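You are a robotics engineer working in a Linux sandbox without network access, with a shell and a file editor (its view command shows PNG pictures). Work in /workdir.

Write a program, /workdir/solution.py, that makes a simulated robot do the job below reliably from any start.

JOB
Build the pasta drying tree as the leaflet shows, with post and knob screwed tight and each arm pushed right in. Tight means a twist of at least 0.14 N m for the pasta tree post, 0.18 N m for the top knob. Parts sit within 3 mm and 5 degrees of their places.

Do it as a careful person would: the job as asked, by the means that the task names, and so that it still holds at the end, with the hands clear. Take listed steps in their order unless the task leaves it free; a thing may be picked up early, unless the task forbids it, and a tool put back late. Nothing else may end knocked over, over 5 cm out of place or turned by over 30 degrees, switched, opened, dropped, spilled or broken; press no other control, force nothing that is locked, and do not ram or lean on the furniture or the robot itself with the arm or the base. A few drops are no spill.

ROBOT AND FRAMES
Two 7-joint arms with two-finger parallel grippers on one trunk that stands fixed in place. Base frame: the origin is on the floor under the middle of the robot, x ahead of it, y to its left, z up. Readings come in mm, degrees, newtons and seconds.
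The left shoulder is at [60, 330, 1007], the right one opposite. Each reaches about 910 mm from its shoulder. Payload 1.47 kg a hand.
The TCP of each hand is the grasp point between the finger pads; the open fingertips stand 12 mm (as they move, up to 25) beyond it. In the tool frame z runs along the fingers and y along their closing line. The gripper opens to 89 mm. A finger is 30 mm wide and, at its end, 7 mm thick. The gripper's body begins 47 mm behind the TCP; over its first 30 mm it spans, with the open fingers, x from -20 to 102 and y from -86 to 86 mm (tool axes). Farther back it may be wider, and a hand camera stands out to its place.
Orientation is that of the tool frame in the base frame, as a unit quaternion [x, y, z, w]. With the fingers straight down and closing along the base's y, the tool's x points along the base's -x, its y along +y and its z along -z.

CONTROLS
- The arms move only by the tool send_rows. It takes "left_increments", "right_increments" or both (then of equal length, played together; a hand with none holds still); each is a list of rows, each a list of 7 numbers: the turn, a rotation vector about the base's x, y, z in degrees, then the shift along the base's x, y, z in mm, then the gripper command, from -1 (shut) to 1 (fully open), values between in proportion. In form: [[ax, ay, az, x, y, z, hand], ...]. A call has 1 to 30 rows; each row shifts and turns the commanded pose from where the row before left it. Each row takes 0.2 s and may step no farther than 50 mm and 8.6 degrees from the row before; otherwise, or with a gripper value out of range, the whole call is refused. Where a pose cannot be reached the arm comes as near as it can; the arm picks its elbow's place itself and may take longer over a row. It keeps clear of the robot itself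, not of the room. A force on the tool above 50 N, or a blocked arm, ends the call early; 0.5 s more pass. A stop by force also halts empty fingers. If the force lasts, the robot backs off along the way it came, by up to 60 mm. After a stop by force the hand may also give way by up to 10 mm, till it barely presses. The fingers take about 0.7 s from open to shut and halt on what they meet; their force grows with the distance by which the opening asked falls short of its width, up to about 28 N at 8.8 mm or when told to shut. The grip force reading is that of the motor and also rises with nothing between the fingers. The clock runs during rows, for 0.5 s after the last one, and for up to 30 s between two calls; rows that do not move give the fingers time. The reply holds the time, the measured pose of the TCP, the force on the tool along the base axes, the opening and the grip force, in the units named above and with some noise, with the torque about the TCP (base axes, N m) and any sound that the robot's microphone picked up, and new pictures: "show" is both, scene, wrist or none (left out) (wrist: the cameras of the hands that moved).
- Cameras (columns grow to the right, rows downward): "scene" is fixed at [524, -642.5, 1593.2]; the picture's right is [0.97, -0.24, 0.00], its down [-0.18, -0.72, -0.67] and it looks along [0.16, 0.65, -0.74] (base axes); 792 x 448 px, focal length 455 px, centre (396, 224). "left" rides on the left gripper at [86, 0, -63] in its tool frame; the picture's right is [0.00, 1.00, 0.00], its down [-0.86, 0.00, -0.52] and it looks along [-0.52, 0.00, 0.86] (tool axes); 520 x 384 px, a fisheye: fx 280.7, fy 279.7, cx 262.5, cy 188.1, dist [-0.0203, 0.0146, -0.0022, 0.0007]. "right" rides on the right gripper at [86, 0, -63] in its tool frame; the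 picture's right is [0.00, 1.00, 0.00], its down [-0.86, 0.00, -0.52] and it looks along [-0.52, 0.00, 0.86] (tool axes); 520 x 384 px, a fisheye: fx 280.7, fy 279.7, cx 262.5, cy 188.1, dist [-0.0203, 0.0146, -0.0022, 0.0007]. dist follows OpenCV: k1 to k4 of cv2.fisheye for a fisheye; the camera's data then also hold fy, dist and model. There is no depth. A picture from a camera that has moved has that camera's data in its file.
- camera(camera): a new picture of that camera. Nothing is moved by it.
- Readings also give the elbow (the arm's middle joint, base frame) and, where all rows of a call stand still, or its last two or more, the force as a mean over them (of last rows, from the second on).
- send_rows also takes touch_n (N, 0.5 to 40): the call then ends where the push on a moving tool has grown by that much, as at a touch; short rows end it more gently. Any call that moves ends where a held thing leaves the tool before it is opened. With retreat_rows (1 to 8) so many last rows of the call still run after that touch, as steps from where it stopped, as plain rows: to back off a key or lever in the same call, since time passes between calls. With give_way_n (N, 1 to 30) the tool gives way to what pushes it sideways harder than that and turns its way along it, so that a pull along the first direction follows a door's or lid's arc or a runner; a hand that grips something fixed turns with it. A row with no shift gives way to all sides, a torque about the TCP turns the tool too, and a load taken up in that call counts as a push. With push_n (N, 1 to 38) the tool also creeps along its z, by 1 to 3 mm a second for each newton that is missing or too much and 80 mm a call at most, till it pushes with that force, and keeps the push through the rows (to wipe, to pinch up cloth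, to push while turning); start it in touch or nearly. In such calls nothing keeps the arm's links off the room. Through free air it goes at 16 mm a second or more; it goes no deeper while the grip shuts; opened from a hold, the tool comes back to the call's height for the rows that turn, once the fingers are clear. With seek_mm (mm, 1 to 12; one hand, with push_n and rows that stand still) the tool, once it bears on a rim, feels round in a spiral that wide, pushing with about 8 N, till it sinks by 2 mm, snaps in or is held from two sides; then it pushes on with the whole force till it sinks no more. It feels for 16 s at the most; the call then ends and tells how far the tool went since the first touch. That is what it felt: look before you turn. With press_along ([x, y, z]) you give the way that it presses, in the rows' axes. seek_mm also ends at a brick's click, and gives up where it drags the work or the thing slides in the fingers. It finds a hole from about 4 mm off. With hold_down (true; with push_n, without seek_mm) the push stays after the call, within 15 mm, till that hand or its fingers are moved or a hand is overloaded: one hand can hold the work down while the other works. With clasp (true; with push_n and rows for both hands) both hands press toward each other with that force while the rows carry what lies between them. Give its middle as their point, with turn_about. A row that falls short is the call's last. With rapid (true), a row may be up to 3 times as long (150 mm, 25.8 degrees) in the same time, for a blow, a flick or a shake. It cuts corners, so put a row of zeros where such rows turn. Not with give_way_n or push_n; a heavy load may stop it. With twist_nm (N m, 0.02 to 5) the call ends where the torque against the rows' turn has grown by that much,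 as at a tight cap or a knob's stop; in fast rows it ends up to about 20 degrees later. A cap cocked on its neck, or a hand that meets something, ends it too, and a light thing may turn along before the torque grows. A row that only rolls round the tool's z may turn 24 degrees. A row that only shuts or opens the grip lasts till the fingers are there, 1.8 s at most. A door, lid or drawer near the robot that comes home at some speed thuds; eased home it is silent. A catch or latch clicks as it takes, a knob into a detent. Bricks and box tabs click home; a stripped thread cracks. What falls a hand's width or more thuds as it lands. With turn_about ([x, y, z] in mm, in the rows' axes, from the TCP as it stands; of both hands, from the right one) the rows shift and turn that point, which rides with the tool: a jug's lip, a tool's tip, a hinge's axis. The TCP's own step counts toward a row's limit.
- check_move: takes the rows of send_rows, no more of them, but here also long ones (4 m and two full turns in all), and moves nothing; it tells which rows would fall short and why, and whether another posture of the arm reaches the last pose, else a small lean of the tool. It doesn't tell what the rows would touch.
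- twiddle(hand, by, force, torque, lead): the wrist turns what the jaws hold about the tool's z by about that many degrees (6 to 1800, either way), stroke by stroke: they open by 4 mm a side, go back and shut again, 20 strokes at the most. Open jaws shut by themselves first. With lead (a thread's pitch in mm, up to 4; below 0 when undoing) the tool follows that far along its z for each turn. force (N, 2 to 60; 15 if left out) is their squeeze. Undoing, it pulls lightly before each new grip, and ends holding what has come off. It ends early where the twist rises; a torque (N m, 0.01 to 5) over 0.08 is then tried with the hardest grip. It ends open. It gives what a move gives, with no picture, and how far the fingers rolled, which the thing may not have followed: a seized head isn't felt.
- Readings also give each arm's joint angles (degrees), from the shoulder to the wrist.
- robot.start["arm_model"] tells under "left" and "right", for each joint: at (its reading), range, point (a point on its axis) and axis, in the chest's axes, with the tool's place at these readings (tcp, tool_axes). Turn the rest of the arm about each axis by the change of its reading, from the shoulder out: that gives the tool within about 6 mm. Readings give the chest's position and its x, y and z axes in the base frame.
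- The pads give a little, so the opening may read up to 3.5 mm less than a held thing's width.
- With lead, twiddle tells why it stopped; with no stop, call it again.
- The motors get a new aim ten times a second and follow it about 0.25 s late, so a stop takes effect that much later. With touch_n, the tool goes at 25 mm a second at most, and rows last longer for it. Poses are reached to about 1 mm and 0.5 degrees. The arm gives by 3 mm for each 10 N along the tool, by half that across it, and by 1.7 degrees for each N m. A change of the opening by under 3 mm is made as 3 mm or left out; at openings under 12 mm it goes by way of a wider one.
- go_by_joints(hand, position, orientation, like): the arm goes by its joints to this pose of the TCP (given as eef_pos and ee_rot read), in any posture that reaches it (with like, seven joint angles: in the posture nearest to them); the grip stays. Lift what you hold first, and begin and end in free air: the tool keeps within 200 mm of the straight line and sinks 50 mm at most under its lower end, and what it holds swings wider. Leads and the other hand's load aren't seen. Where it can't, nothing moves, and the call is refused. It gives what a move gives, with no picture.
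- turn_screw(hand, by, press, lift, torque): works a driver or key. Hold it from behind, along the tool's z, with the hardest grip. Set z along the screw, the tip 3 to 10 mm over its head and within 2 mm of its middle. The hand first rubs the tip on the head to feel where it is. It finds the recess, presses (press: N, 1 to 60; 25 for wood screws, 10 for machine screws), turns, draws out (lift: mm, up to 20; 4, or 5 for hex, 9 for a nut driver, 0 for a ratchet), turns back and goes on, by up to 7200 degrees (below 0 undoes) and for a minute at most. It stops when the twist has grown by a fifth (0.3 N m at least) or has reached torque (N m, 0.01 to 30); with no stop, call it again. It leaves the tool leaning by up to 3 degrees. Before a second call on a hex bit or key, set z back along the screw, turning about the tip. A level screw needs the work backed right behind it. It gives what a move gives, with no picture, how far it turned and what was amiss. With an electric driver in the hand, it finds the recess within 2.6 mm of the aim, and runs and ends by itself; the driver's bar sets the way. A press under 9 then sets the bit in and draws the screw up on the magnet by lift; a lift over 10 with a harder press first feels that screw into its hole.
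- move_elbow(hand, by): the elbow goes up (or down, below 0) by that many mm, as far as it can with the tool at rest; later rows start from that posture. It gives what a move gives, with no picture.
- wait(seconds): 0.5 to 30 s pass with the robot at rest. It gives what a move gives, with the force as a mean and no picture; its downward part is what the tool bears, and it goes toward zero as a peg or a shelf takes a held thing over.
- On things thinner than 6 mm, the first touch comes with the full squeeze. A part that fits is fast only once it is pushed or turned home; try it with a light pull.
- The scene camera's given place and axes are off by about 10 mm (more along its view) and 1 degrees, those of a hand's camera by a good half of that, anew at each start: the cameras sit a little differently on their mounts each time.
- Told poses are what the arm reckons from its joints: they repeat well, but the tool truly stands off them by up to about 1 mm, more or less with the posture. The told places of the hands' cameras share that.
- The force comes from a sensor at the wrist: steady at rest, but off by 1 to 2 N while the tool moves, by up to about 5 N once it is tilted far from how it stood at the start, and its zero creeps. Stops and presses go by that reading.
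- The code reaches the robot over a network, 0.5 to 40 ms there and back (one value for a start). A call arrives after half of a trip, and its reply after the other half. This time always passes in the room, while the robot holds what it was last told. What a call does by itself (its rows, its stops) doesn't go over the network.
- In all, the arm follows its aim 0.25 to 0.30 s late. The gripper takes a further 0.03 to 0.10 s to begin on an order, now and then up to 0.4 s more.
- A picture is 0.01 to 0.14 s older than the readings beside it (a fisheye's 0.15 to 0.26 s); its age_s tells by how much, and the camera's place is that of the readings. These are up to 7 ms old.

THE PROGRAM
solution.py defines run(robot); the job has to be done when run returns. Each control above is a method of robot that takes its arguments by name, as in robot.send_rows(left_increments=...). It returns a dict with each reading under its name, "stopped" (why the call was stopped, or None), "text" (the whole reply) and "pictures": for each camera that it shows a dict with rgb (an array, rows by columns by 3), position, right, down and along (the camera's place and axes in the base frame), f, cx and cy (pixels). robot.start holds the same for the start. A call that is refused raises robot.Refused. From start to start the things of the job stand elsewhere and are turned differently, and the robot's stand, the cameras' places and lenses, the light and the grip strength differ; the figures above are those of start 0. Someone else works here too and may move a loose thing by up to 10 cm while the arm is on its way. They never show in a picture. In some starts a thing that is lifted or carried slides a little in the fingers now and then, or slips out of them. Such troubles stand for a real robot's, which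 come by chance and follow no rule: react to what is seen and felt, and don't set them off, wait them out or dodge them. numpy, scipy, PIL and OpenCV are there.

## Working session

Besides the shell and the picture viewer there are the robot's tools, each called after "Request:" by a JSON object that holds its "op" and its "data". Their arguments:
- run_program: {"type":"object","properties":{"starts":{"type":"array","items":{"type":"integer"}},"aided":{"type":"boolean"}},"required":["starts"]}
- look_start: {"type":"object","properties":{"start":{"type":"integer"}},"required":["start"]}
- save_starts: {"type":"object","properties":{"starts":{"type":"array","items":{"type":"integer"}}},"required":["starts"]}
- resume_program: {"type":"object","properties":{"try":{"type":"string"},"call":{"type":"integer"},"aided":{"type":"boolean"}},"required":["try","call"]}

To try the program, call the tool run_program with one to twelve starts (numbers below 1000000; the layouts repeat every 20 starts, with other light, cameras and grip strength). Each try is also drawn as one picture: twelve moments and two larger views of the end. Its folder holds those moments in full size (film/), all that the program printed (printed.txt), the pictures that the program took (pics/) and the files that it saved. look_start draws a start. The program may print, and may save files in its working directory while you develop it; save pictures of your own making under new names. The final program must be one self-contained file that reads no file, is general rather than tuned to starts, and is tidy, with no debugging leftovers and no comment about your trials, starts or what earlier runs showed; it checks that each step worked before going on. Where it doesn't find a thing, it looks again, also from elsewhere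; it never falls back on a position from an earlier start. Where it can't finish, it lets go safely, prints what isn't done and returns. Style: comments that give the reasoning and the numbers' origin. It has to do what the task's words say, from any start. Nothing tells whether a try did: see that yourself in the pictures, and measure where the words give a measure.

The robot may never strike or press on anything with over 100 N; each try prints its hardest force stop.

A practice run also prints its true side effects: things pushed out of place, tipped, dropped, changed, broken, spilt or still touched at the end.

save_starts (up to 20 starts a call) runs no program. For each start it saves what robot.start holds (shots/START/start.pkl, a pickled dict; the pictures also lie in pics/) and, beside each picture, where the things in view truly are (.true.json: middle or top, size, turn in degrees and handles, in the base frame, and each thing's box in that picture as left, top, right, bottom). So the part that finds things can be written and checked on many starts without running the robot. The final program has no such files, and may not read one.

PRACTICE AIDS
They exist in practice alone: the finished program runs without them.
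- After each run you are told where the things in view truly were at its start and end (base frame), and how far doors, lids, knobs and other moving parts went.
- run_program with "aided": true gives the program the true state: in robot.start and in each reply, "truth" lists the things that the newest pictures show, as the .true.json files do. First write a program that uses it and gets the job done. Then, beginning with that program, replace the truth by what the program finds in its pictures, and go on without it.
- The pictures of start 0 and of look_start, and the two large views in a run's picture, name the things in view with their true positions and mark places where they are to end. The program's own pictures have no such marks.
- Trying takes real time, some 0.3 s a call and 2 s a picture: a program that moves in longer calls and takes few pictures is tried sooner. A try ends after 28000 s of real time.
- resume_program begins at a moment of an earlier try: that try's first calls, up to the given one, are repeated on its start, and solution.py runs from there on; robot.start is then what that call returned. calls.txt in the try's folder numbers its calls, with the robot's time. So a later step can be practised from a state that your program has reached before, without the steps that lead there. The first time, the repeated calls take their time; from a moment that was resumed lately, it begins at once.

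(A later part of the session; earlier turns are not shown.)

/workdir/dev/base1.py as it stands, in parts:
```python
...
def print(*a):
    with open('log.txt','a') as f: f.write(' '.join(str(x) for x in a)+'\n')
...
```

View /workdir/v/a.png

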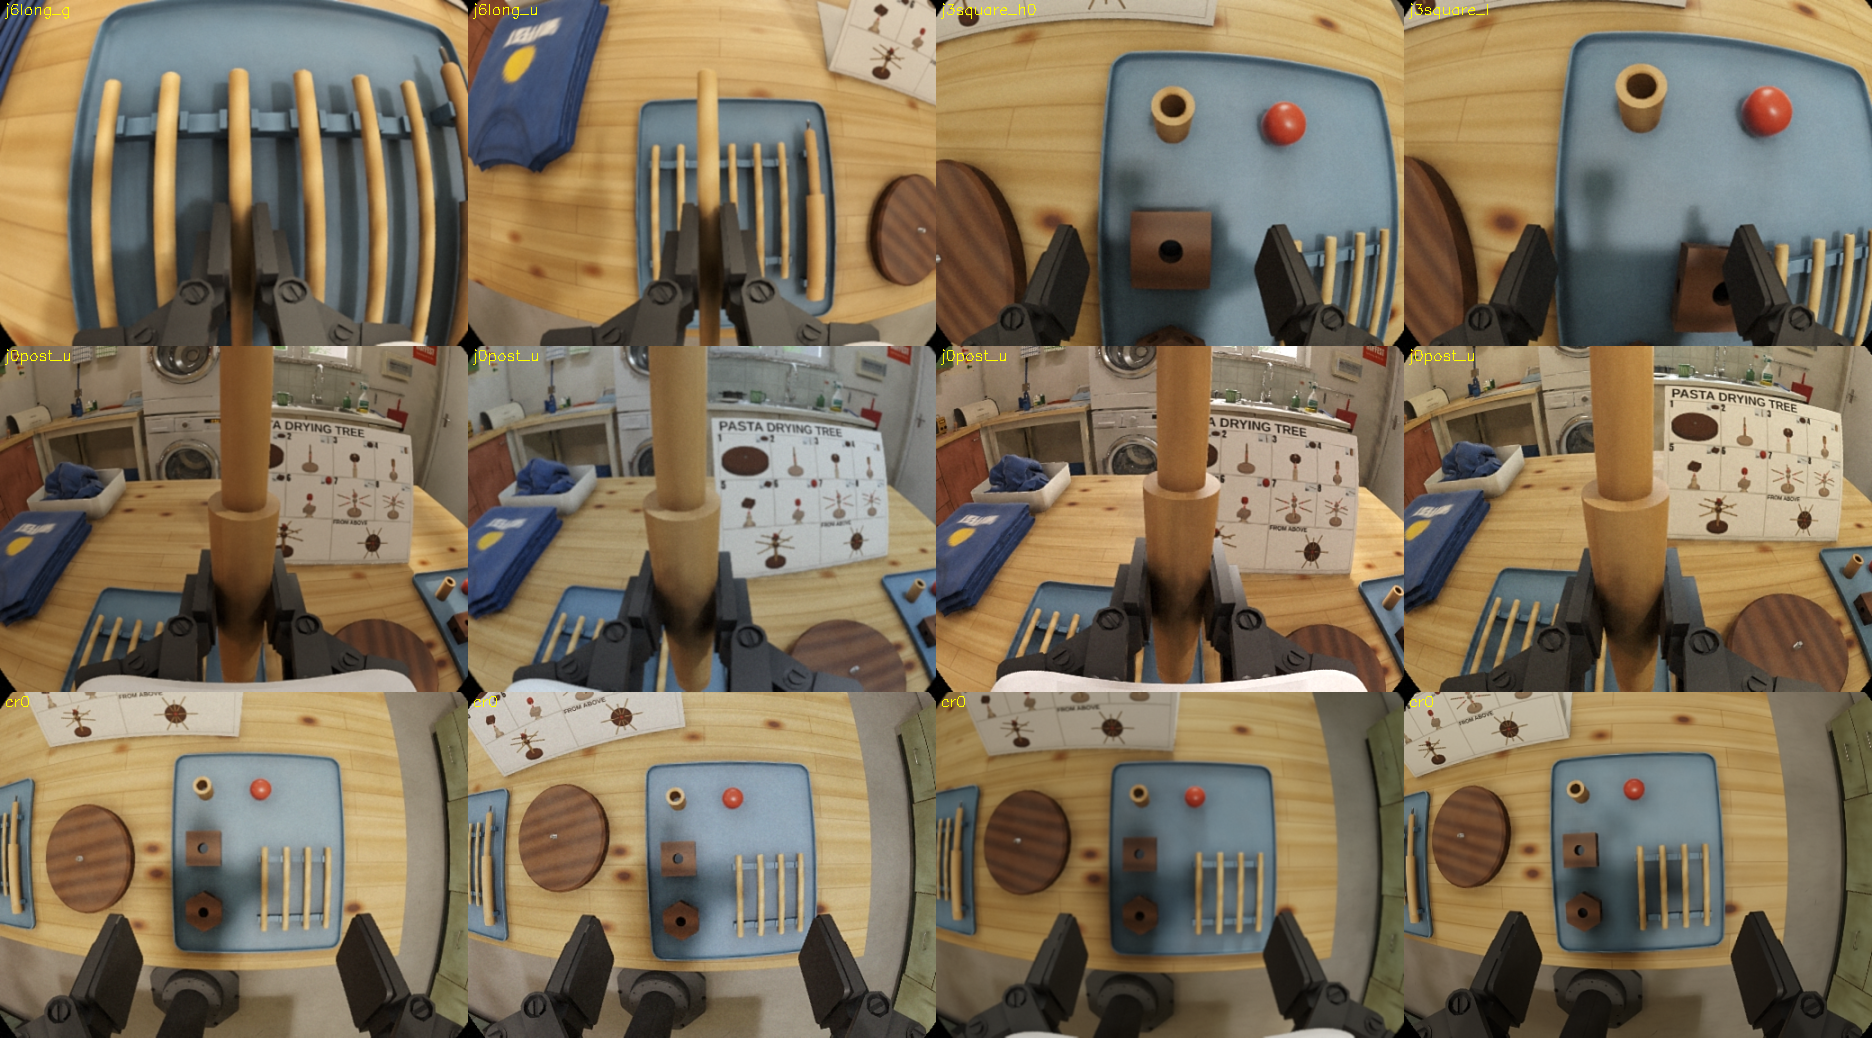

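```bash
cd /workdir; ls; ls dev runs; cat dev/base1.py
```

```text
dev
pics
runs
shots
solution.py
start0
v
dev:
base0.py
base1.py
chg.py
e1.py
e10.py
e11.py
e12.py
e13.py
e14.py
e15.py
e16.py
e2.py
e3.py
e4.py
e5.py
e6.py
e7.py
e8.py
e9.py
kin.py
lg.sh
mont.py
reach.py

runs:
002_start0
003_start0
004_start0
005_start0
006_start0
007_start0
008_start0
009_start0
010_start0
011_start0
012_start0
013_start0
014_start0
015_start0
016_start1
016_start2
016_start3
016_start4
016_start5
016_start6
017_start10
017_start11
017_start12
017_start13
017_start14
017_start15
017_start16
017_start17
017_start18
017_start7
017_start8
017_start9
import numpy as np, pickle, cv2
from scipy.spatial.transform import Rotation as Rot
np.set_printoptions(precision=2, suppress=True, linewidth=200)
UP=np.array([0,0,1.])
def print(*a):
    with open('log.txt','a') as f: f.write(' '.join(str(x) for x in a)+'\n')
def V(*a): return np.array(a,float)
def unit(v):
    v=np.asarray(v,float); return v/np.linalg.norm(v)
def frame(z,x):
    z=unit(z); x=np.asarray(x,float); x=unit(x-z*(x@z)); return np.column_stack([x,np.cross(z,x),z])
def rot(axis,deg): return Rot.from_rotvec(unit(axis)*np.radians(deg)).as_matrix()
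def lean(az,tilt):
    """fingers point down, leaning by tilt towards azimuth az, camera on the upper/far side"""
    return rot(UP,az)@rot([0,1,0],-tilt)@frame([0,0,-1],[1,0,0])
CAM=np.array([86,0,-63.])
def G(w): return float(np.clip(w/44.4-1,-1,1))
class Bot:
    def __init__(s,robot):
        s.r=robot; s.last=dict(robot.start); s.grip={'left':1.,'right':1.}
        s.cmd={h:s.pose(h) for h in('left','right')}
    def upd(s,r):
        s.last.update(r); return r
    def sync(s,h): s.cmd[h]=s.pose(h)
    def pose(s,h): return np.array(s.last[h+'_eef_pos'],float), Rot.from_quat(s.last[h+'_ee_rot']).as_matrix()
    def rep(s,h,tag=''):
        r=s.last; q,Q=s.pose(h); p,R=s.cmd[h]
        extra=[l for l in r['text'].split('\n') if not l.startswith(('left_','right_','time','chest','left joints','right joints'))]
        print(tag,h[0],'at',q,'e',np.round(q-p,1),'a',np.round(Rot.from_matrix(Q@R.T).as_rotvec(degrees=True),1),'F',r[h+'_ft_force'],'T',r[h+'_torque'],'gap',r[h+'_finger_gap'],r[h+'_grasp_force'],'J',[int(j) for j in r[h+'_joint angles']],'t',r['time'],*extra)
    def send(s,h,rows,tag='',**kw):
        while rows:
            r=s.upd(s.r.send_rows(**{h+'_increments':rows[:30]},**kw))
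            p,R=s.cmd[h]
            a=np.array(kw.get('turn_about',[0,0,0]),float); al=R.T@a
            for w in rows[:30]:
                c=p+R@al+w[3:6]; R=Rot.from_rotvec(w[:3],degrees=True).as_matrix()@R; p=c-R@al
            s.cmd[h]=(p,R); s.grip[h]=rows[:30][-1][6]; rows=rows[30:]
            if r['stopped']: break
        s.rep(h,tag)
        if r['stopped'] or 'push_n' in kw or 'give_way_n' in kw: s.sync(h)
        return r
    def rows(s,h,p,R=None,step=35,turn=7,grip=None,frm=None):
        p0,R0=frm or s.cmd[h]
        if R is None: R=R0
        if p is None: p=p0
        rv=Rot.from_matrix(R@R0.T).as_rotvec(degrees=True); d=np.asarray(p,float)-p0
        n=int(max(1,np.ceil(np.linalg.norm(d)/step),np.ceil(np.linalg.norm(rv)/turn)))
        g=s.grip[h] if grip is None else grip
        return [[*map(float,rv/n),*map(float,d/n),g]]*n
    def move(s,h,p,R=None,step=35,turn=7,grip=None,tag='',**kw):
        return s.send(h,s.rows(h,p,R,step,turn,grip),tag,**kw)
    def by(s,h,d,**kw): return s.move(h,s.cmd[h][0]+d,**kw)
    def still(s,h,n=2,**kw): return s.send(h,[[0,0,0,0,0,0,s.grip[h]]]*n,**kw)
    def hand(s,h,g,n=1): s.grip[h]=g; return s.still(h,n,tag='grip')
    def joints(s,h,p,R,like):
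        s.upd(s.r.go_by_joints(hand=h,position=list(map(float,p)),orientation=list(Rot.from_matrix(R).as_quat()),like=like)); s.cmd[h]=(np.array(p,float),R); s.rep(h,'joints'); s.sync(h)
    def snap(s,c,name):
        r=s.r.camera(camera=c); p=r['pictures'][c]; s.truth=r.get('truth')
        pickle.dump(dict(pic=p,last={k:v for k,v in s.last.items() if k not in('pictures',)},truth=s.truth),open(name+'.pkl','wb'))
        cv2.imwrite(name+'.png',p['rgb'][...,::-1]); return p
    def tell(s,*names):
        t=s.truth
        if isinstance(t,dict): t=t.get('things',t)
        for x in t:
            if any(n in x['name'] for n in names): print('   TRUE',x['name'],x['centre'],'yaw',x['yaw'],'tilt',x['tilt'],x['foot_top_z'])
    def look(s,h,target,along,dist,up=(0,0,1)):
        a=unit(along); u=np.asarray(up,float); u=unit(u-a*(u@a))
        c,sn=0.8556,0.5176
        R=frame(c*a+sn*u,-sn*a+c*u); p=np.asarray(target,float)-a*dist-R@CAM
        return s.move(h,p,R)
    def swing(s,h,axis,deg,dz=0,turn=8,**kw):
        n=int(np.ceil(abs(deg)/turn)); off=np.asarray(axis,float)-s.cmd[h][0]; off[2]=0
        return s.send(h,[[0,0,deg/n,0,0,dz/n,s.grip[h]]]*n,turn_about=list(map(float,off)),tag='swing',**kw)
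    def where(s,name):
        return [x for x in s.truth if name in x['name']]
    def stroke(s,h,axis,deg,grip,turn=8.4,**kw):
        n=int(np.ceil(abs(deg)/turn)); off=np.asarray(axis,float)-s.cmd[h][0]; off[2]=0
        return s.send(h,[[0,0,0,0,0,0,grip]]+[[0,0,deg/n,0,0,0,grip]]*n,turn_about=list(map(float,off)),tag='stroke',**kw)
    def yaws(s,cam,*names):
        s.snap(cam,'tmp'); print('   YAW',*['%s %s %d t%d;'%(x['name'].replace('pasta tree ','')[:5],[int(v) for v in x['centre']],x['yaw'],x['tilt']) for x in s.truth if any(n in x['name'] for n in names)])
    def both(s,dl,dr,n=1,tag='',**kw):
        rl=[[0,0,0,*map(float,np.asarray(dl)/n),s.grip['left']]]*n+[[0,0,0,0,0,0,s.grip['left']]]*2
        rr=[[0,0,0,*map(float,np.asarray(dr)/n),s.grip['right']]]*n+[[0,0,0,0,0,0,s.grip['right']]]*2
        r=s.upd(s.r.send_rows(left_increments=rl,right_increments=rr,**kw))
        for h,d in(('left',dl),('right',dr)):
            s.cmd[h]=(s.cmd[h][0]+d,s.cmd[h][1]); s.rep(h,tag)
        return r
    def rods(s,cam,hub='six'):
        s.snap(cam,'tmp'); hb=s.where(hub)
        c=np.array(hb[0]['centre']) if hb else np.zeros(3)
        print('   ROD hub',c,hb and (hb[0]['yaw'],hb[0]['tilt']),[ (x['centre'],'r',float(round(np.linalg.norm((x['centre']-c)[:2]),1)),x['yaw'],x['foot_top_z']) for x in s.where('drying arm') if x['centre'][2]>800])
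```

```bash
cd /workdir; cat dev/e16.py; cat dev/kin.py; cat dev/mont.py dev/lg.sh
```

```text
def run(robot):
    b=Bot(robot); L,Rt='left','right'; known={}
    def note():
        for x in b.truth or []:
            known.setdefault(x['name'],[])
            l=known[x['name']]
            if 'arm' in x['name']:
                l[:]=[y for y in l if np.linalg.norm(V(*y['centre'])-x['centre'])>12]+[x]
            else: l[:]=[x]
    def snap(h,name):
        b.snap(h,name); note()
    def get(n): return [x for k in known if n in k for x in known[k]]
    pickle.dump({k:v for k,v in robot.start.items()},open('start.pkl','wb'))
    for h,s in((L,1),(Rt,-1)):
        b.joints(h,[560,s*280,1060],lean(0,31),[0,0,0,110,0,70,0] if h==L else [20,0,0,110,0,70,0])
    for h,s in((L,1),(Rt,-1)):
        T=V(680,s*220,745)
        for i,(az,t,d) in enumerate([(0,31,420),(-45,50,310),(-45,12,290),(0,31,250),(45,12,290),(45,50,310)]):
            R=lean(az*s,t); a=R@V(-.5176,0,.8556)
            b.send(h,b.rows(h,T-a*d-R@CAM,R,step=48,turn=8.4)+[[0,0,0,0,0,0,1]]*2); snap(h,'c%s%d'%(h[0],i))
        b.move(h,[520,s*330,1050],lean(0,31),step=48,turn=8.4)
    def near(n,p):
        return min([x for x in b.truth if n in x['name']],key=lambda x:np.linalg.norm(V(*x['centre'])-p))
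    def show(tag,x): print('  T',tag,x['name'],x['centre'],x['yaw'],x['tilt'])
    def visit(h,n,x,tag,tilt,dz,w,off=0,az0=0):
        show('before',x)
        for k in range(2):
            yaw=x['yaw']; m={'six':60,'square':90}.get(n,180)
            az={'post':(yaw+180)%180-90,'long':(yaw+90)%180-90,'short':(yaw+90)%180-90,'six':(yaw+90+30)%60-30,'square':(yaw+45)%90-45}.get(n,az0)
            p=V(*x['centre'])+rot(UP,az)@V(off,0,dz)
            b.send(h,b.rows(h,p+V(0,0,70),lean(az,tilt),step=48,turn=8.4,grip=G(w))+[[0,0,0,0,0,0,G(w)]]*2); snap(h,tag+'_h%d'%k)
            y=near(n,x['centre']); show('hover',y)
            moved=np.linalg.norm(V(*y['centre'])-x['centre'])>3; x=y
            if not moved: break
            print('MOVED',n)
        b.move(h,p+V(0,0,42),step=14); b.still(h); snap(h,tag+'_l'); y=near(n,x['centre'])
        if np.linalg.norm(V(*y['centre'])-x['centre'])>4: print('MOVED LOW',n); b.by(h,V(0,0,60)); snap(h,tag+'_x'); return
        r=b.move(h,p,step=14,touch_n=5); b.still(h); snap(h,tag+'_d'); y=near(n,x['centre'])
        if np.linalg.norm(V(*y['centre'])-x['centre'])>4: print('MOVED LATE',n); b.by(h,V(0,0,100)); snap(h,tag+'_x'); return
        b.hand(h,-1); snap(h,tag+'_g'); y=near(n,x['centre']); show('grip',y)
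        for q,R in((p+V(0,0,60),None),(p+V(-20,0,220),lean(az,90 if n=='post' else tilt)),(p+V(-20,-80 if h==L else 80,230),None),(p+V(-20,0,220),None)):
            r=b.move(h,q,R,step=20)
            if r[h+'_finger_gap']<3:
                print('LOST',n,q-p); b.move(h,p+V(0,0,140),lean(az,tilt),grip=1); b.still(h,5); snap(h,tag+'_x'); return
        b.still(h,3); snap(h,tag+'_u')
        show('up',near(n,b.pose(h)[0])); print('   rel',b.pose(h)[1].T@(V(*near(n,b.pose(h)[0])['centre'])-b.pose(h)[0]),'was',lean(az,tilt).T@(V(*y['centre'])-p))
        b.move(h,p+V(0,0,60),lean(az,tilt)); b.move(h,p+V(0,0,15),step=14); b.move(h,p+V(0,0,1),step=14,touch_n=5); b.hand(h,G(w)); b.by(h,V(0,0,70))
    jobs=[(L,'post',0,0,8,48,-30,0),(Rt,'six',0,40,16,80,0,0),(Rt,'spacer',0,40,12,50,0,15),(Rt,'square',0,40,16,78,0,0),(Rt,'knob',0,40,15,56,0,15),
          (L,'long',0,40,12,24,0,0),(L,'long',3,40,12,24,0,0),(Rt,'short',3,40,12,24,0,0),(Rt,'short',1,40,12,24,0,0)]
    for j,(h,n,i,tilt,dz,w,off,az0) in enumerate(jobs):
        try:
            x=sorted([x for x in get(n) if x['centre'][2]<800],key=lambda x:x['centre'][1])[i]
            visit(h,n,x,'j%d%s'%(j,n),tilt,dz,w,off,az0)
        except Exception as e: print('ERR',n,repr(e)); b.sync(h); b.hand(h,G(w)); b.by(h,V(0,0,70))
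        if j+1==len(jobs) or jobs[j+1][0]!=h:
            f=get('foot')[0]['centre']
            if j<5: 
                b.send(h,b.rows(h,V(f[0]-40,f[1],900),lean(-20 if h==L else 25,40),step=48,turn=8.4,grip=1)+[[0,0,0,0,0,0,1]]*2); snap(h,'f'+h[0])
            b.move(h,[520,330 if h==L else -330,1000],lean(0,31),step=48,turn=8.4)
import numpy as np
from scipy.spatial.transform import Rotation as Rot
def rodr(a,t):
    K=np.array([[0,-a[2],a[1]],[a[2],0,-a[0]],[-a[1],a[0],0]]); return np.eye(3)+np.sin(t)*K+(1-np.cos(t))*K@K
class Kin:
    def __init__(s,start,h):
        m=start['arm_model'][h]; s.at=np.array(m['at']); s.rng=np.array(m['range'])
        c=np.array(start['chest position']); s.P=np.array(m['point'])+c; s.A=np.array(m['axis']); s.A/=np.linalg.norm(s.A,axis=1)[:,None]
        s.tcp=np.array(m['tcp'])+c; s.R=Rot.from_matrix(np.array(m['tool_axes']).T).as_matrix()
    def fk(s,q):
        R=np.eye(3);t=np.zeros(3);P=[];A=[]
        for i in range(7):
            p=R@s.P[i]+t;a=R@s.A[i];P.append(p);A.append(a)
            Q=rodr(a,np.radians(q[i]-s.at[i])); R=Q@R; t=Q@(t-p)+p
        return R@s.tcp+t,R@s.R,np.array(P),np.array(A)
    def ik(s,p,R,q0,it=100,margin=3):
        q=np.array(q0,float)
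        for _ in range(it):
            x,Q,P,A=s.fk(q)
            e=np.r_[p-x,200*Rot.from_matrix(R@Q.T).as_rotvec()]
            if np.linalg.norm(e)<0.05: break
            J=np.vstack([np.cross(A,x-P).T,200*A.T])
            dq=np.degrees(J.T@np.linalg.solve(J@J.T+100*np.eye(6),e)); dq*=min(1,15/np.abs(dq).max())
            q=np.clip(q+dq,s.rng[:,0]+margin,s.rng[:,1]-margin)
        return q,np.linalg.norm(e)
import sys,cv2,numpy as np
# mont.py out cols scale files...
out,cols,sc=sys.argv[1],int(sys.argv[2]),float(sys.argv[3]); fs=sys.argv[4:]
ims=[]
for f in fs:
    im=cv2.imread(f); im=cv2.resize(im,None,fx=sc,fy=sc,interpolation=cv2.INTER_CUBIC if sc>1 else cv2.INTER_AREA)
    cv2.putText(im,f.split('/')[-1][:-4],(4,14),0,0.5,(0,255,255),1); ims.append(im)
h=max(i.shape[0] for i in ims);w=max(i.shape[1] for i in ims)
M=np.zeros((h*-(-len(ims)//cols),w*cols,3),np.uint8)
for k,i in enumerate(ims): M[k//cols*h:k//cols*h+i.shape[0],k%cols*w:k%cols*w+i.shape[1]]=i
cv2.imwrite(out,M)
R=${1:-$(ls -d runs/* | tail -1)}; cat $R/log.txt | sed 's/ J \[[^]]*\]//; s/the force on the tool changed by as much as was asked.*/TOUCH/; s/the torque grew by the amount asked.*/TWIST/; s/pasta tree //; s/ drying//;s/\.0\]/]/g; s/\.0,/,/g' | cut -c1-300
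```

```bash
cd /workdir; ls runs/017_start8 | tr '\n' ' '; python dev/mont.py v/a.png 3 1 runs/017_start8/{cl0,cl1,cl3,cr0,cr3,cr5,j5long_h0,j5long_g,j5long_u,j7short_h0,j7short_g,j7short_u}.png
```

```text
calls.txt cl0.pkl cl0.png cl1.pkl cl1.png cl2.pkl cl2.png cl3.pkl cl3.png cl4.pkl cl4.png cl5.pkl cl5.png cr0.pkl cr0.png cr1.pkl cr1.png cr2.pkl cr2.png cr3.pkl cr3.png cr4.pkl cr4.png cr5.pkl cr5.png film film.png fl.pkl fl.png fr.pkl fr.png j0post_d.pkl j0post_d.png j0post_g.pkl j0post_g.png j0post_h0.pkl j0post_h0.png j0post_l.pkl j0post_l.png j0post_u.pkl j0post_u.png j1six_d.pkl j1six_d.png j1six_g.pkl j1six_g.png j1six_h0.pkl j1six_h0.png j1six_l.pkl j1six_l.png j1six_u.pkl j1six_u.png j2spacer_d.pkl j2spacer_d.png j2spacer_g.pkl j2spacer_g.png j2spacer_h0.pkl j2spacer_h0.png j2spacer_l.pkl j2spacer_l.png j2spacer_u.pkl j2spacer_u.png j3square_h0.pkl j3square_h0.png j3square_l.pkl j3square_l.png j3square_x.pkl j3square_x.png j4knob_d.pkl j4knob_d.png j4knob_g.pkl j4knob_g.png j4knob_h0.pkl j4knob_h0.png j4knob_l.pkl j4knob_l.png j4knob_u.pkl j4knob_u.png j5long_d.pkl j5long_d.png j5long_g.pkl j5long_g.png j5long_h0.pkl j5long_h0.png j5long_l.pkl j5long_l.png j5long_u.pkl j5long_u.png j6long_d.pkl j6long_d.png j6long_g.pkl j6long_g.png j6long_h0.pkl j6long_h0.png j6long_l.pkl j6long_l.png j6long_u.pkl j6long_u.png j7short_d.pkl j7short_d.png j7short_g.pkl j7short_g.png j7short_h0.pkl j7short_h0.png j7short_l.pkl j7short_l.png j7short_u.pkl j7short_u.png j8short_d.pkl j8short_d.png j8short_g.pkl j8short_g.png j8short_h0.pkl j8short_h0.png j8short_l.pkl j8short_l.png j8short_u.pkl j8short_u.png log.txt pics printed.txt solution.py start.pkl 
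```

View /workdir/v/a.png

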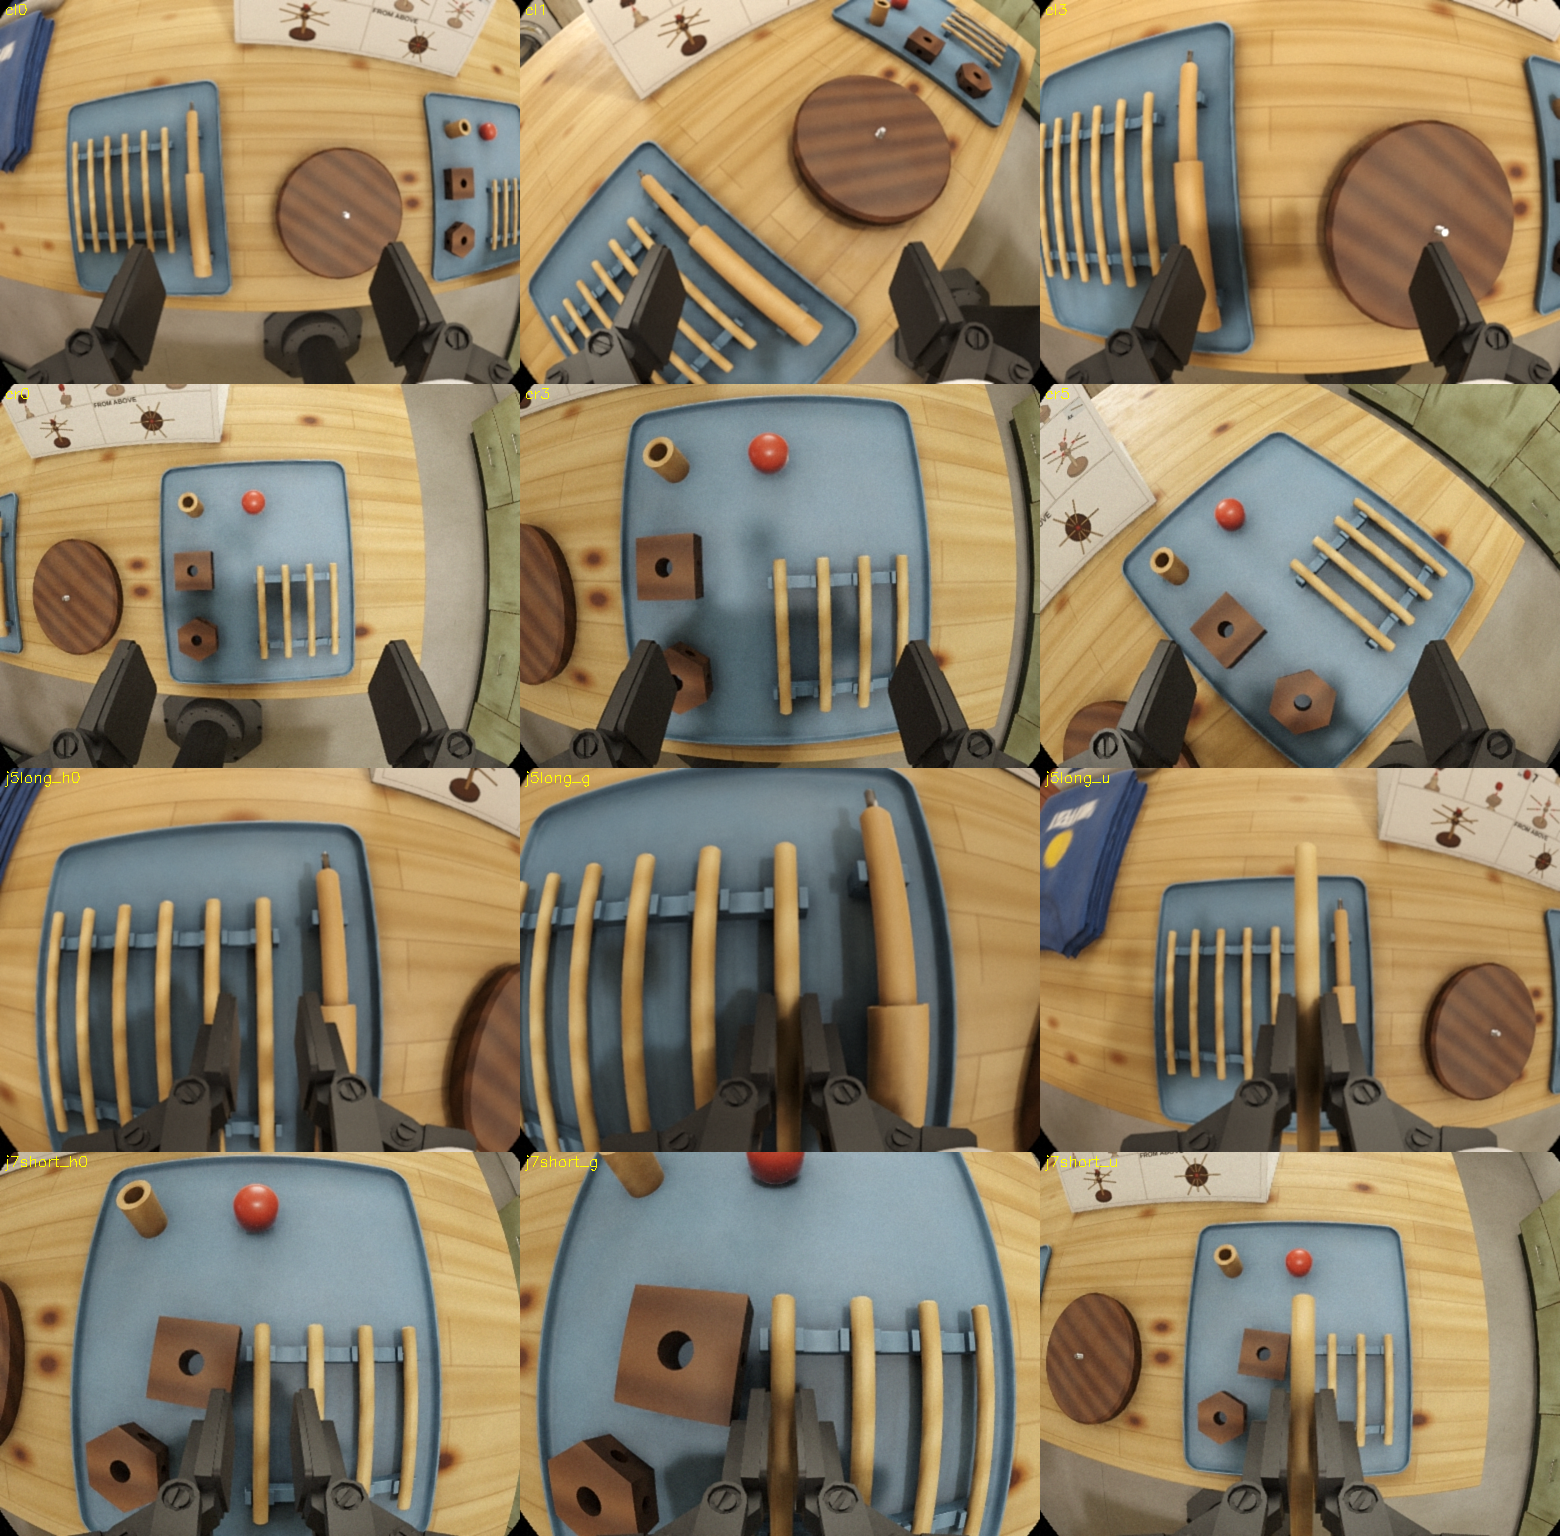

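View /workdir/start0/pics/000_scene.png

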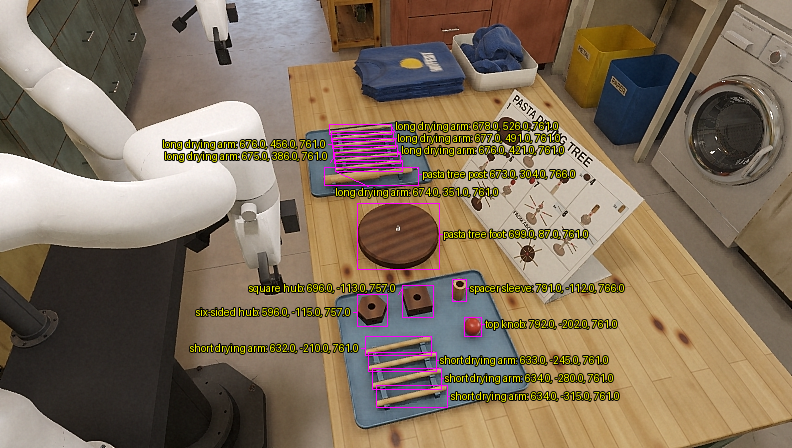

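```bash
cd /workdir; for s in runs/016_start* runs/017_start*; do echo == $s; grep -h "rel " $s/log.txt | python3 -c "
import sys,re,numpy as np
for i,l in enumerate(sys.stdin):
    v=[float(x) for x in re.findall(r'-?\d+\.?\d*',l)]
    d=np.array(v[:3])-v[3:]
    if np.linalg.norm(d)>2.5: print(i,l.strip())
"; done; grep -n "T \(grip\|up\)\|rel " runs/017_start8/log.txt | grep -v " at " | cut -c1-150; python - <<'E'
import pickle,glob
for d in sorted(glob.glob('shots/*')):
    s=pickle.load(open(d+'/start.pkl','rb'))
    p=s['pictures']['left']; q=s['pictures']['right']
    print(d,s['chest position'],[round(p[k],1) for k in('f','fy','cx','cy')],p['dist'],[round(q[k],1) for k in('f','fy','cx','cy')])
E
```

```text
== runs/016_start1
== runs/016_start2
== runs/016_start3
8 rel [-130.24    0.7   193.64] was [-7.75  1.    9.16]
== runs/016_start4
1 rel [-148.77   25.67  183.24] was [-16.12  18.75  -3.08]
4 rel [-132.76    7.08  195.62] was [-9.84  0.97 11.32]
== runs/016_start5
== runs/016_start6
== runs/017_start10
7 rel [-10.21  -0.54  10.62] was [-7.67  1.    9.23]
8 rel [-10.84  -0.14  10.09] was [-7.71  0.    9.19]
== runs/017_start11
4 rel [-12.42   0.53  12.3 ] was [-9.84  0.97 11.32]
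8 rel [-11.03   0.41  10.6 ] was [-7.71  0.    9.19]
== runs/017_start12
7 rel [-10.58   0.49  10.17] was [-7.71  0.    9.19]
== runs/017_start13
2 rel [-8.38  0.5   9.55] was [-6.73  2.19  8.71]
7 rel [-10.1    0.64  10.45] was [-7.65  1.    9.25]
8 rel [-10.47   0.27  10.01] was [-7.65  1.    9.25]
== runs/017_start14
4 rel [-12.42   0.25  11.9 ] was [-10.04   1.93  11.16]
7 rel [-10.21   0.5    9.44] was [-7.71  0.    9.19]
8 rel [-10.11  -0.09  10.44] was [-7.71  1.    9.19]
== runs/017_start15
7 rel [-10.47   0.49   9.63] was [-7.71  0.    9.19]
8 rel [-10.54   0.58  10.09] was [-7.74  1.    9.17]
== runs/017_start16
8 rel [-10.2   -0.07  10.76] was [-7.71  0.    9.19]
== runs/017_start17
2 rel [-10.21   0.04  11.28] was [-7.27  0.97  8.26]
== runs/017_start18
7 rel [-10.58  -0.2    9.25] was [-7.71  0.    9.19]
8 rel [-11.17   0.19   9.68] was [-7.71  1.    9.19]
== runs/017_start7
3 rel [-12.3   -0.04  13.84] was [-10.28   0.    12.26]
7 rel [-10.92   0.01  10.42] was [-7.71  0.    9.19]
8 rel [-11.13  -0.65  10.91] was [-7.71  0.    9.19]
== runs/017_start8
6 rel [-14.97  -0.13  17.2 ] was [-7.71  0.    9.19]
== runs/017_start9
8 rel [-10.67  -0.8    9.07] was [-7.71  0.    9.19]
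25:  T grip pasta tree post [683.0, 319.0, 766.0] -86.0 90
31:  T up pasta tree post [644.0, 317.0, 1024.0] -83.0 0
32:   rel [29.36  1.13  9.57] was [30.  0.  8.]
48:  T grip six-sided hub [586.0, -128.0, 757.0] -88.0 0
54:  T up six-sided hub [566.0, -128.0, 977.0] -88.0 0
55:   rel [-10.39  -0.21  12.03] was [-10.28   0.    12.26]
69:  T grip spacer sleeve [781.0, -120.0, 767.0] -88.0 0
75:  T up spacer sleeve [761.0, -119.0, 987.0] -88.0 0
76:   rel [-7.99 -0.06  8.7 ] was [-7.27  0.97  8.26]
97:  T grip top knob [785.0, -210.0, 761.0] -89.0 1
103:  T up top knob [764.0, -209.0, 982.0] -89.0 1
104:   rel [-10.96  -0.1   10.9 ] was [-9.84  0.97 11.32]
120:  T grip long drying arm [680.0, 364.0, 761.0] 3.0 11
126:  T up long drying arm [660.0, 364.0, 981.0] 3.0 11
127:   rel [-9.15  0.4  10.2 ] was [-7.75  1.    9.16]
141:  T grip long drying arm [674.0, 469.0, 761.0] 3.0 11
147:  T up long drying arm [654.0, 469.0, 981.0] 3.0 11
148:   rel [-9.62  0.55 10.19] was [-7.75  1.    9.16]
163:  T grip short drying arm [625.0, -222.0, 761.0] 3.0 12
169:  T up short drying arm [604.0, -222.0, 970.0] 3.0 12
170:   rel [-14.97  -0.13  17.2 ] was [-7.71  0.    9.19]
184:  T grip short drying arm [629.0, -292.0, 761.0] 3.0 11
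190:  T up short drying arm [609.0, -292.0, 981.0] 3.0 11
191:   rel [-7.97 -0.25  9.5 ] was [-7.71  0.    9.19]
shots/0 [0.1, -0.1, 1006.9] [280.7, 279.7, 262.5, 188.1] [-0.0203  0.0146 -0.0022  0.0007] [280.7, 279.7, 262.5, 188.1]
shots/1 [-0.1, -0.1, 1007.0] [280.7, 279.7, 262.5, 188.1] [-0.0203  0.0146 -0.0022  0.0007] [280.7, 279.7, 262.5, 188.1]
shots/10 [0.1, -0.0, 1007.1] [280.7, 279.7, 262.5, 188.1] [-0.0203  0.0146 -0.0022  0.0007] [280.7, 279.7, 262.5, 188.1]
shots/11 [-0.0, 0.1, 1007.0] [280.7, 279.7, 262.5, 188.1] [-0.0203  0.0146 -0.0022  0.0007] [280.7, 279.7, 262.5, 188.1]
shots/12 [0.1, 0.1, 1007.0] [280.7, 279.7, 262.5, 188.1] [-0.0203  0.0146 -0.0022  0.0007] [280.7, 279.7, 262.5, 188.1]
shots/13 [0.0, 0.2, 1006.9] [280.7, 279.7, 262.5, 188.1] [-0.0203  0.0146 -0.0022  0.0007] [280.7, 279.7, 262.5, 188.1]
shots/14 [0.1, -0.1, 1006.8] [280.7, 279.7, 262.5, 188.1] [-0.0203  0.0146 -0.0022  0.0007] [280.7, 279.7, 262.5, 188.1]
shots/15 [-0.0, -0.1, 1007.0] [280.7, 279.7, 262.5, 188.1] [-0.0203  0.0146 -0.0022  0.0007] [280.7, 279.7, 262.5, 188.1]
shots/16 [0.2, 0.2, 1007.0] [280.7, 279.7, 262.5, 188.1] [-0.0203  0.0146 -0.0022  0.0007] [280.7, 279.7, 262.5, 188.1]
shots/17 [-0.1, 0.1, 1007.1] [280.7, 279.7, 262.5, 188.1] [-0.0203  0.0146 -0.0022  0.0007] [280.7, 279.7, 262.5, 188.1]
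shots/18 [0.0, -0.2, 1007.1] [280.7, 279.7, 262.5, 188.1] [-0.0203  0.0146 -0.0022  0.0007] [280.7, 279.7, 262.5, 188.1]
shots/19 [-0.0, 0.0, 1007.0] [280.7, 279.7, 262.5, 188.1] [-0.0203  0.0146 -0.0022  0.0007] [280.7, 279.7, 262.5, 188.1]
shots/2 [-0.1, 0.1, 1006.9] [280.7, 279.7, 262.5, 188.1] [-0.0203  0.0146 -0.0022  0.0007] [280.7, 279.7, 262.5, 188.1]
shots/3 [-0.1, 0.0, 1007.0] [280.7, 279.7, 262.5, 188.1] [-0.0203  0.0146 -0.0022  0.0007] [280.7, 279.7, 262.5, 188.1]
shots/4 [-0.1, 0.0, 1007.0] [280.7, 279.7, 262.5, 188.1] [-0.0203  0.0146 -0.0022  0.0007] [280.7, 279.7, 262.5, 188.1]
shots/5 [-0.1, 0.0, 1007.0] [280.7, 279.7, 262.5, 188.1] [-0.0203  0.0146 -0.0022  0.0007] [280.7, 279.7, 262.5, 188.1]
shots/6 [-0.0, 0.2, 1006.8] [280.7, 279.7, 262.5, 188.1] [-0.0203  0.0146 -0.0022  0.0007] [280.7, 279.7, 262.5, 188.1]
shots/7 [0.2, 0.1, 1006.9] [280.7, 279.7, 262.5, 188.1] [-0.0203  0.0146 -0.0022  0.0007] [280.7, 279.7, 262.5, 188.1]
shots/8 [-0.0, -0.1, 1007.2] [280.7, 279.7, 262.5, 188.1] [-0.0203  0.0146 -0.0022  0.0007] [280.7, 279.7, 262.5, 188.1]
shots/9 [0.0, -0.1, 1007.0] [280.7, 279.7, 262.5, 188.1] [-0.0203  0.0146 -0.0022  0.0007] [280.7, 279.7, 262.5, 188.1]
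```

```bash
cd /workdir; sed -n 155,172p runs/017_start8/log.txt | cut -c1-260; cat dev/chg.py; cat runs/017_start8/printed.txt | head -30
```

```text
  T before short drying arm [625.0, -222.0, 761.0] 3.0 11
 r at [ 625.8 -221.9  843.8] e [0.8 0.1 0.8] a [-0.3 -0.   0.1] F [0.1, 0.2, 0.0] T [-0.01, -0.02, -0.07] gap 23.7 0.0 J [33, 21, -20, 135, 8, -14, 5] t 200.0
  T hover short drying arm [625.0, -222.0, 761.0] 3.0 11
 r at [ 625.6 -222.   816.3] e [0.6 0.  1.3] a [-0.3 -0.   0.1] F [0.2, 0.2, -0.1] T [-0.01, -0.04, -0.06] gap 23.7 0.0 J [30, 25, -17, 135, 6, -19, 7] t 201.2
 r at [ 625.5 -222.   816.6] e [0.5 0.  1.6] a [-0.3 -0.   0.1] F [0.2, 0.2, -0.1] T [-0.01, -0.03, -0.06] gap 23.7 0.1 J [30, 25, -17, 135, 6, -19, 7] t 202.2
 r at [ 626.1 -221.7  783.7] e [ 1.1  0.3 10.7] a [-0.3 -0.   0.1] F [0.0, 0.1, -0.1] T [0.0, -0.05, -0.05] gap 23.7 0.1 J [27, 31, -14, 133, 5, -23, 8] t 204.5 stopped in row 3 (right hand): the force on the tool changed by as much as was asked; the commanded
 r at [ 626.  -221.7  783.9] e [-0.1  0.   0.2] a [0. 0. 0.] F [0.0, 0.1, -0.2] T [0.01, -0.06, -0.05] gap 23.7 0.0 J [27, 31, -14, 133, 5, -23, 8] t 205.4
grip r at [ 626.  -221.7  783.8] e [-0.1  0.   0.1] a [0. 0. 0.] F [0.3, 0.0, -0.2] T [0.01, -0.03, -0.04] gap 9.9 27.9 J [27, 31, -14, 133, 5, -23, 8] t 206.4
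  T grip short drying arm [625.0, -222.0, 761.0] 3.0 12
 r at [ 624.8 -222.7  833.2] e [-0.2 -0.7  0.2] a [ 0.   0.  -0.1] F [0.2, 0.0, -0.1] T [0.01, -0.02, -0.04] gap 9.9 28.0 J [32, 22, -18, 135, 7, -16, 6] t 207.6
 r at [ 604.9 -222.8  993.1] e [-0.1 -0.8  0.1] a [-0.2  0.1  0.1] F [0.2, -0.2, -0.1] T [0.04, -0.01, -0.03] gap 9.9 28.4 J [123, 10, -111, 135, 11, 9, 2] t 209.9
 r at [ 605.3 -142.4 1002.9] e [ 0.3 -0.4 -0.1] a [-0.2 -0.  -0. ] F [0.3, 0.2, 0.1] T [-0.02, 0.0, -0.07] gap 9.9 28.3 J [112, 16, -93, 129, 9, 14, 13] t 211.5
 r at [ 604.3 -221.9  992.7] e [-0.7  0.1 -0.3] a [-0.3 -0.   0.1] F [0.3, 0.3, 0.1] T [-0.02, 0.0, -0.07] gap 9.9 27.8 J [123, 11, -110, 135, 12, 9, 1] t 213.1
 r at [ 604.4 -222.   992.8] e [-0.6 -0.  -0.2] a [-0.3 -0.   0.1] F [0.2, 0.2, -0.2] T [-0.01, -0.04, -0.06] gap 9.9 28.2 J [122, 11, -110, 135, 12, 9, 1] t 214.2
  T up short drying arm [604.0, -222.0, 970.0] 3.0 12
   rel [-14.97  -0.13  17.2 ] was [-7.71  0.    9.19]
 r at [ 625.  -222.   832.6] e [ 0.  -0.  -0.4] a [-0.3 -0.1  0.1] F [0.3, 0.3, -0.3] T [-0.03, -0.03, -0.07] gap 9.9 28.2 J [32, 22, -18, 135, 7, -16, 6] t 215.8
 r at [ 624.6 -221.7  787.3] e [-0.4  0.3 -0.7] a [-0.3 -0.   0.1] F [0.2, 0.3, -0.3] T [-0.02, -0.05, -0.06] gap 9.9 28.0 J [28, 30, -14, 134, 5, -23, 8] t 217.2
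import pickle,glob,os,sys,numpy as np
for r in sys.argv[1:]:
    L=[]
    for f in glob.glob(f'{r}/*.pkl'):
        if 'start.pkl' in f: continue
        d=pickle.load(open(f,'rb')); L.append((d['last']['time'],os.path.basename(f),d['truth']))
    L.sort(key=lambda x:x[0]); K={}
    for t,f,T in L:
        for x in T:
            c=np.array(x['centre'])
            if c[2]>800: continue
            l=K.setdefault(x['name'],[])
            if not any(np.linalg.norm(c-y[0])<4 and abs(x['tilt']-y[1])<30 for y in l):
                if t>36: print(r[5:],t,f,x['name'],x['centre'],x['yaw'],x['tilt'],'was',min(l,key=lambda y:np.linalg.norm(c-y[0]))[0] if l else None)
                l.append((c,x['tilt']))
```

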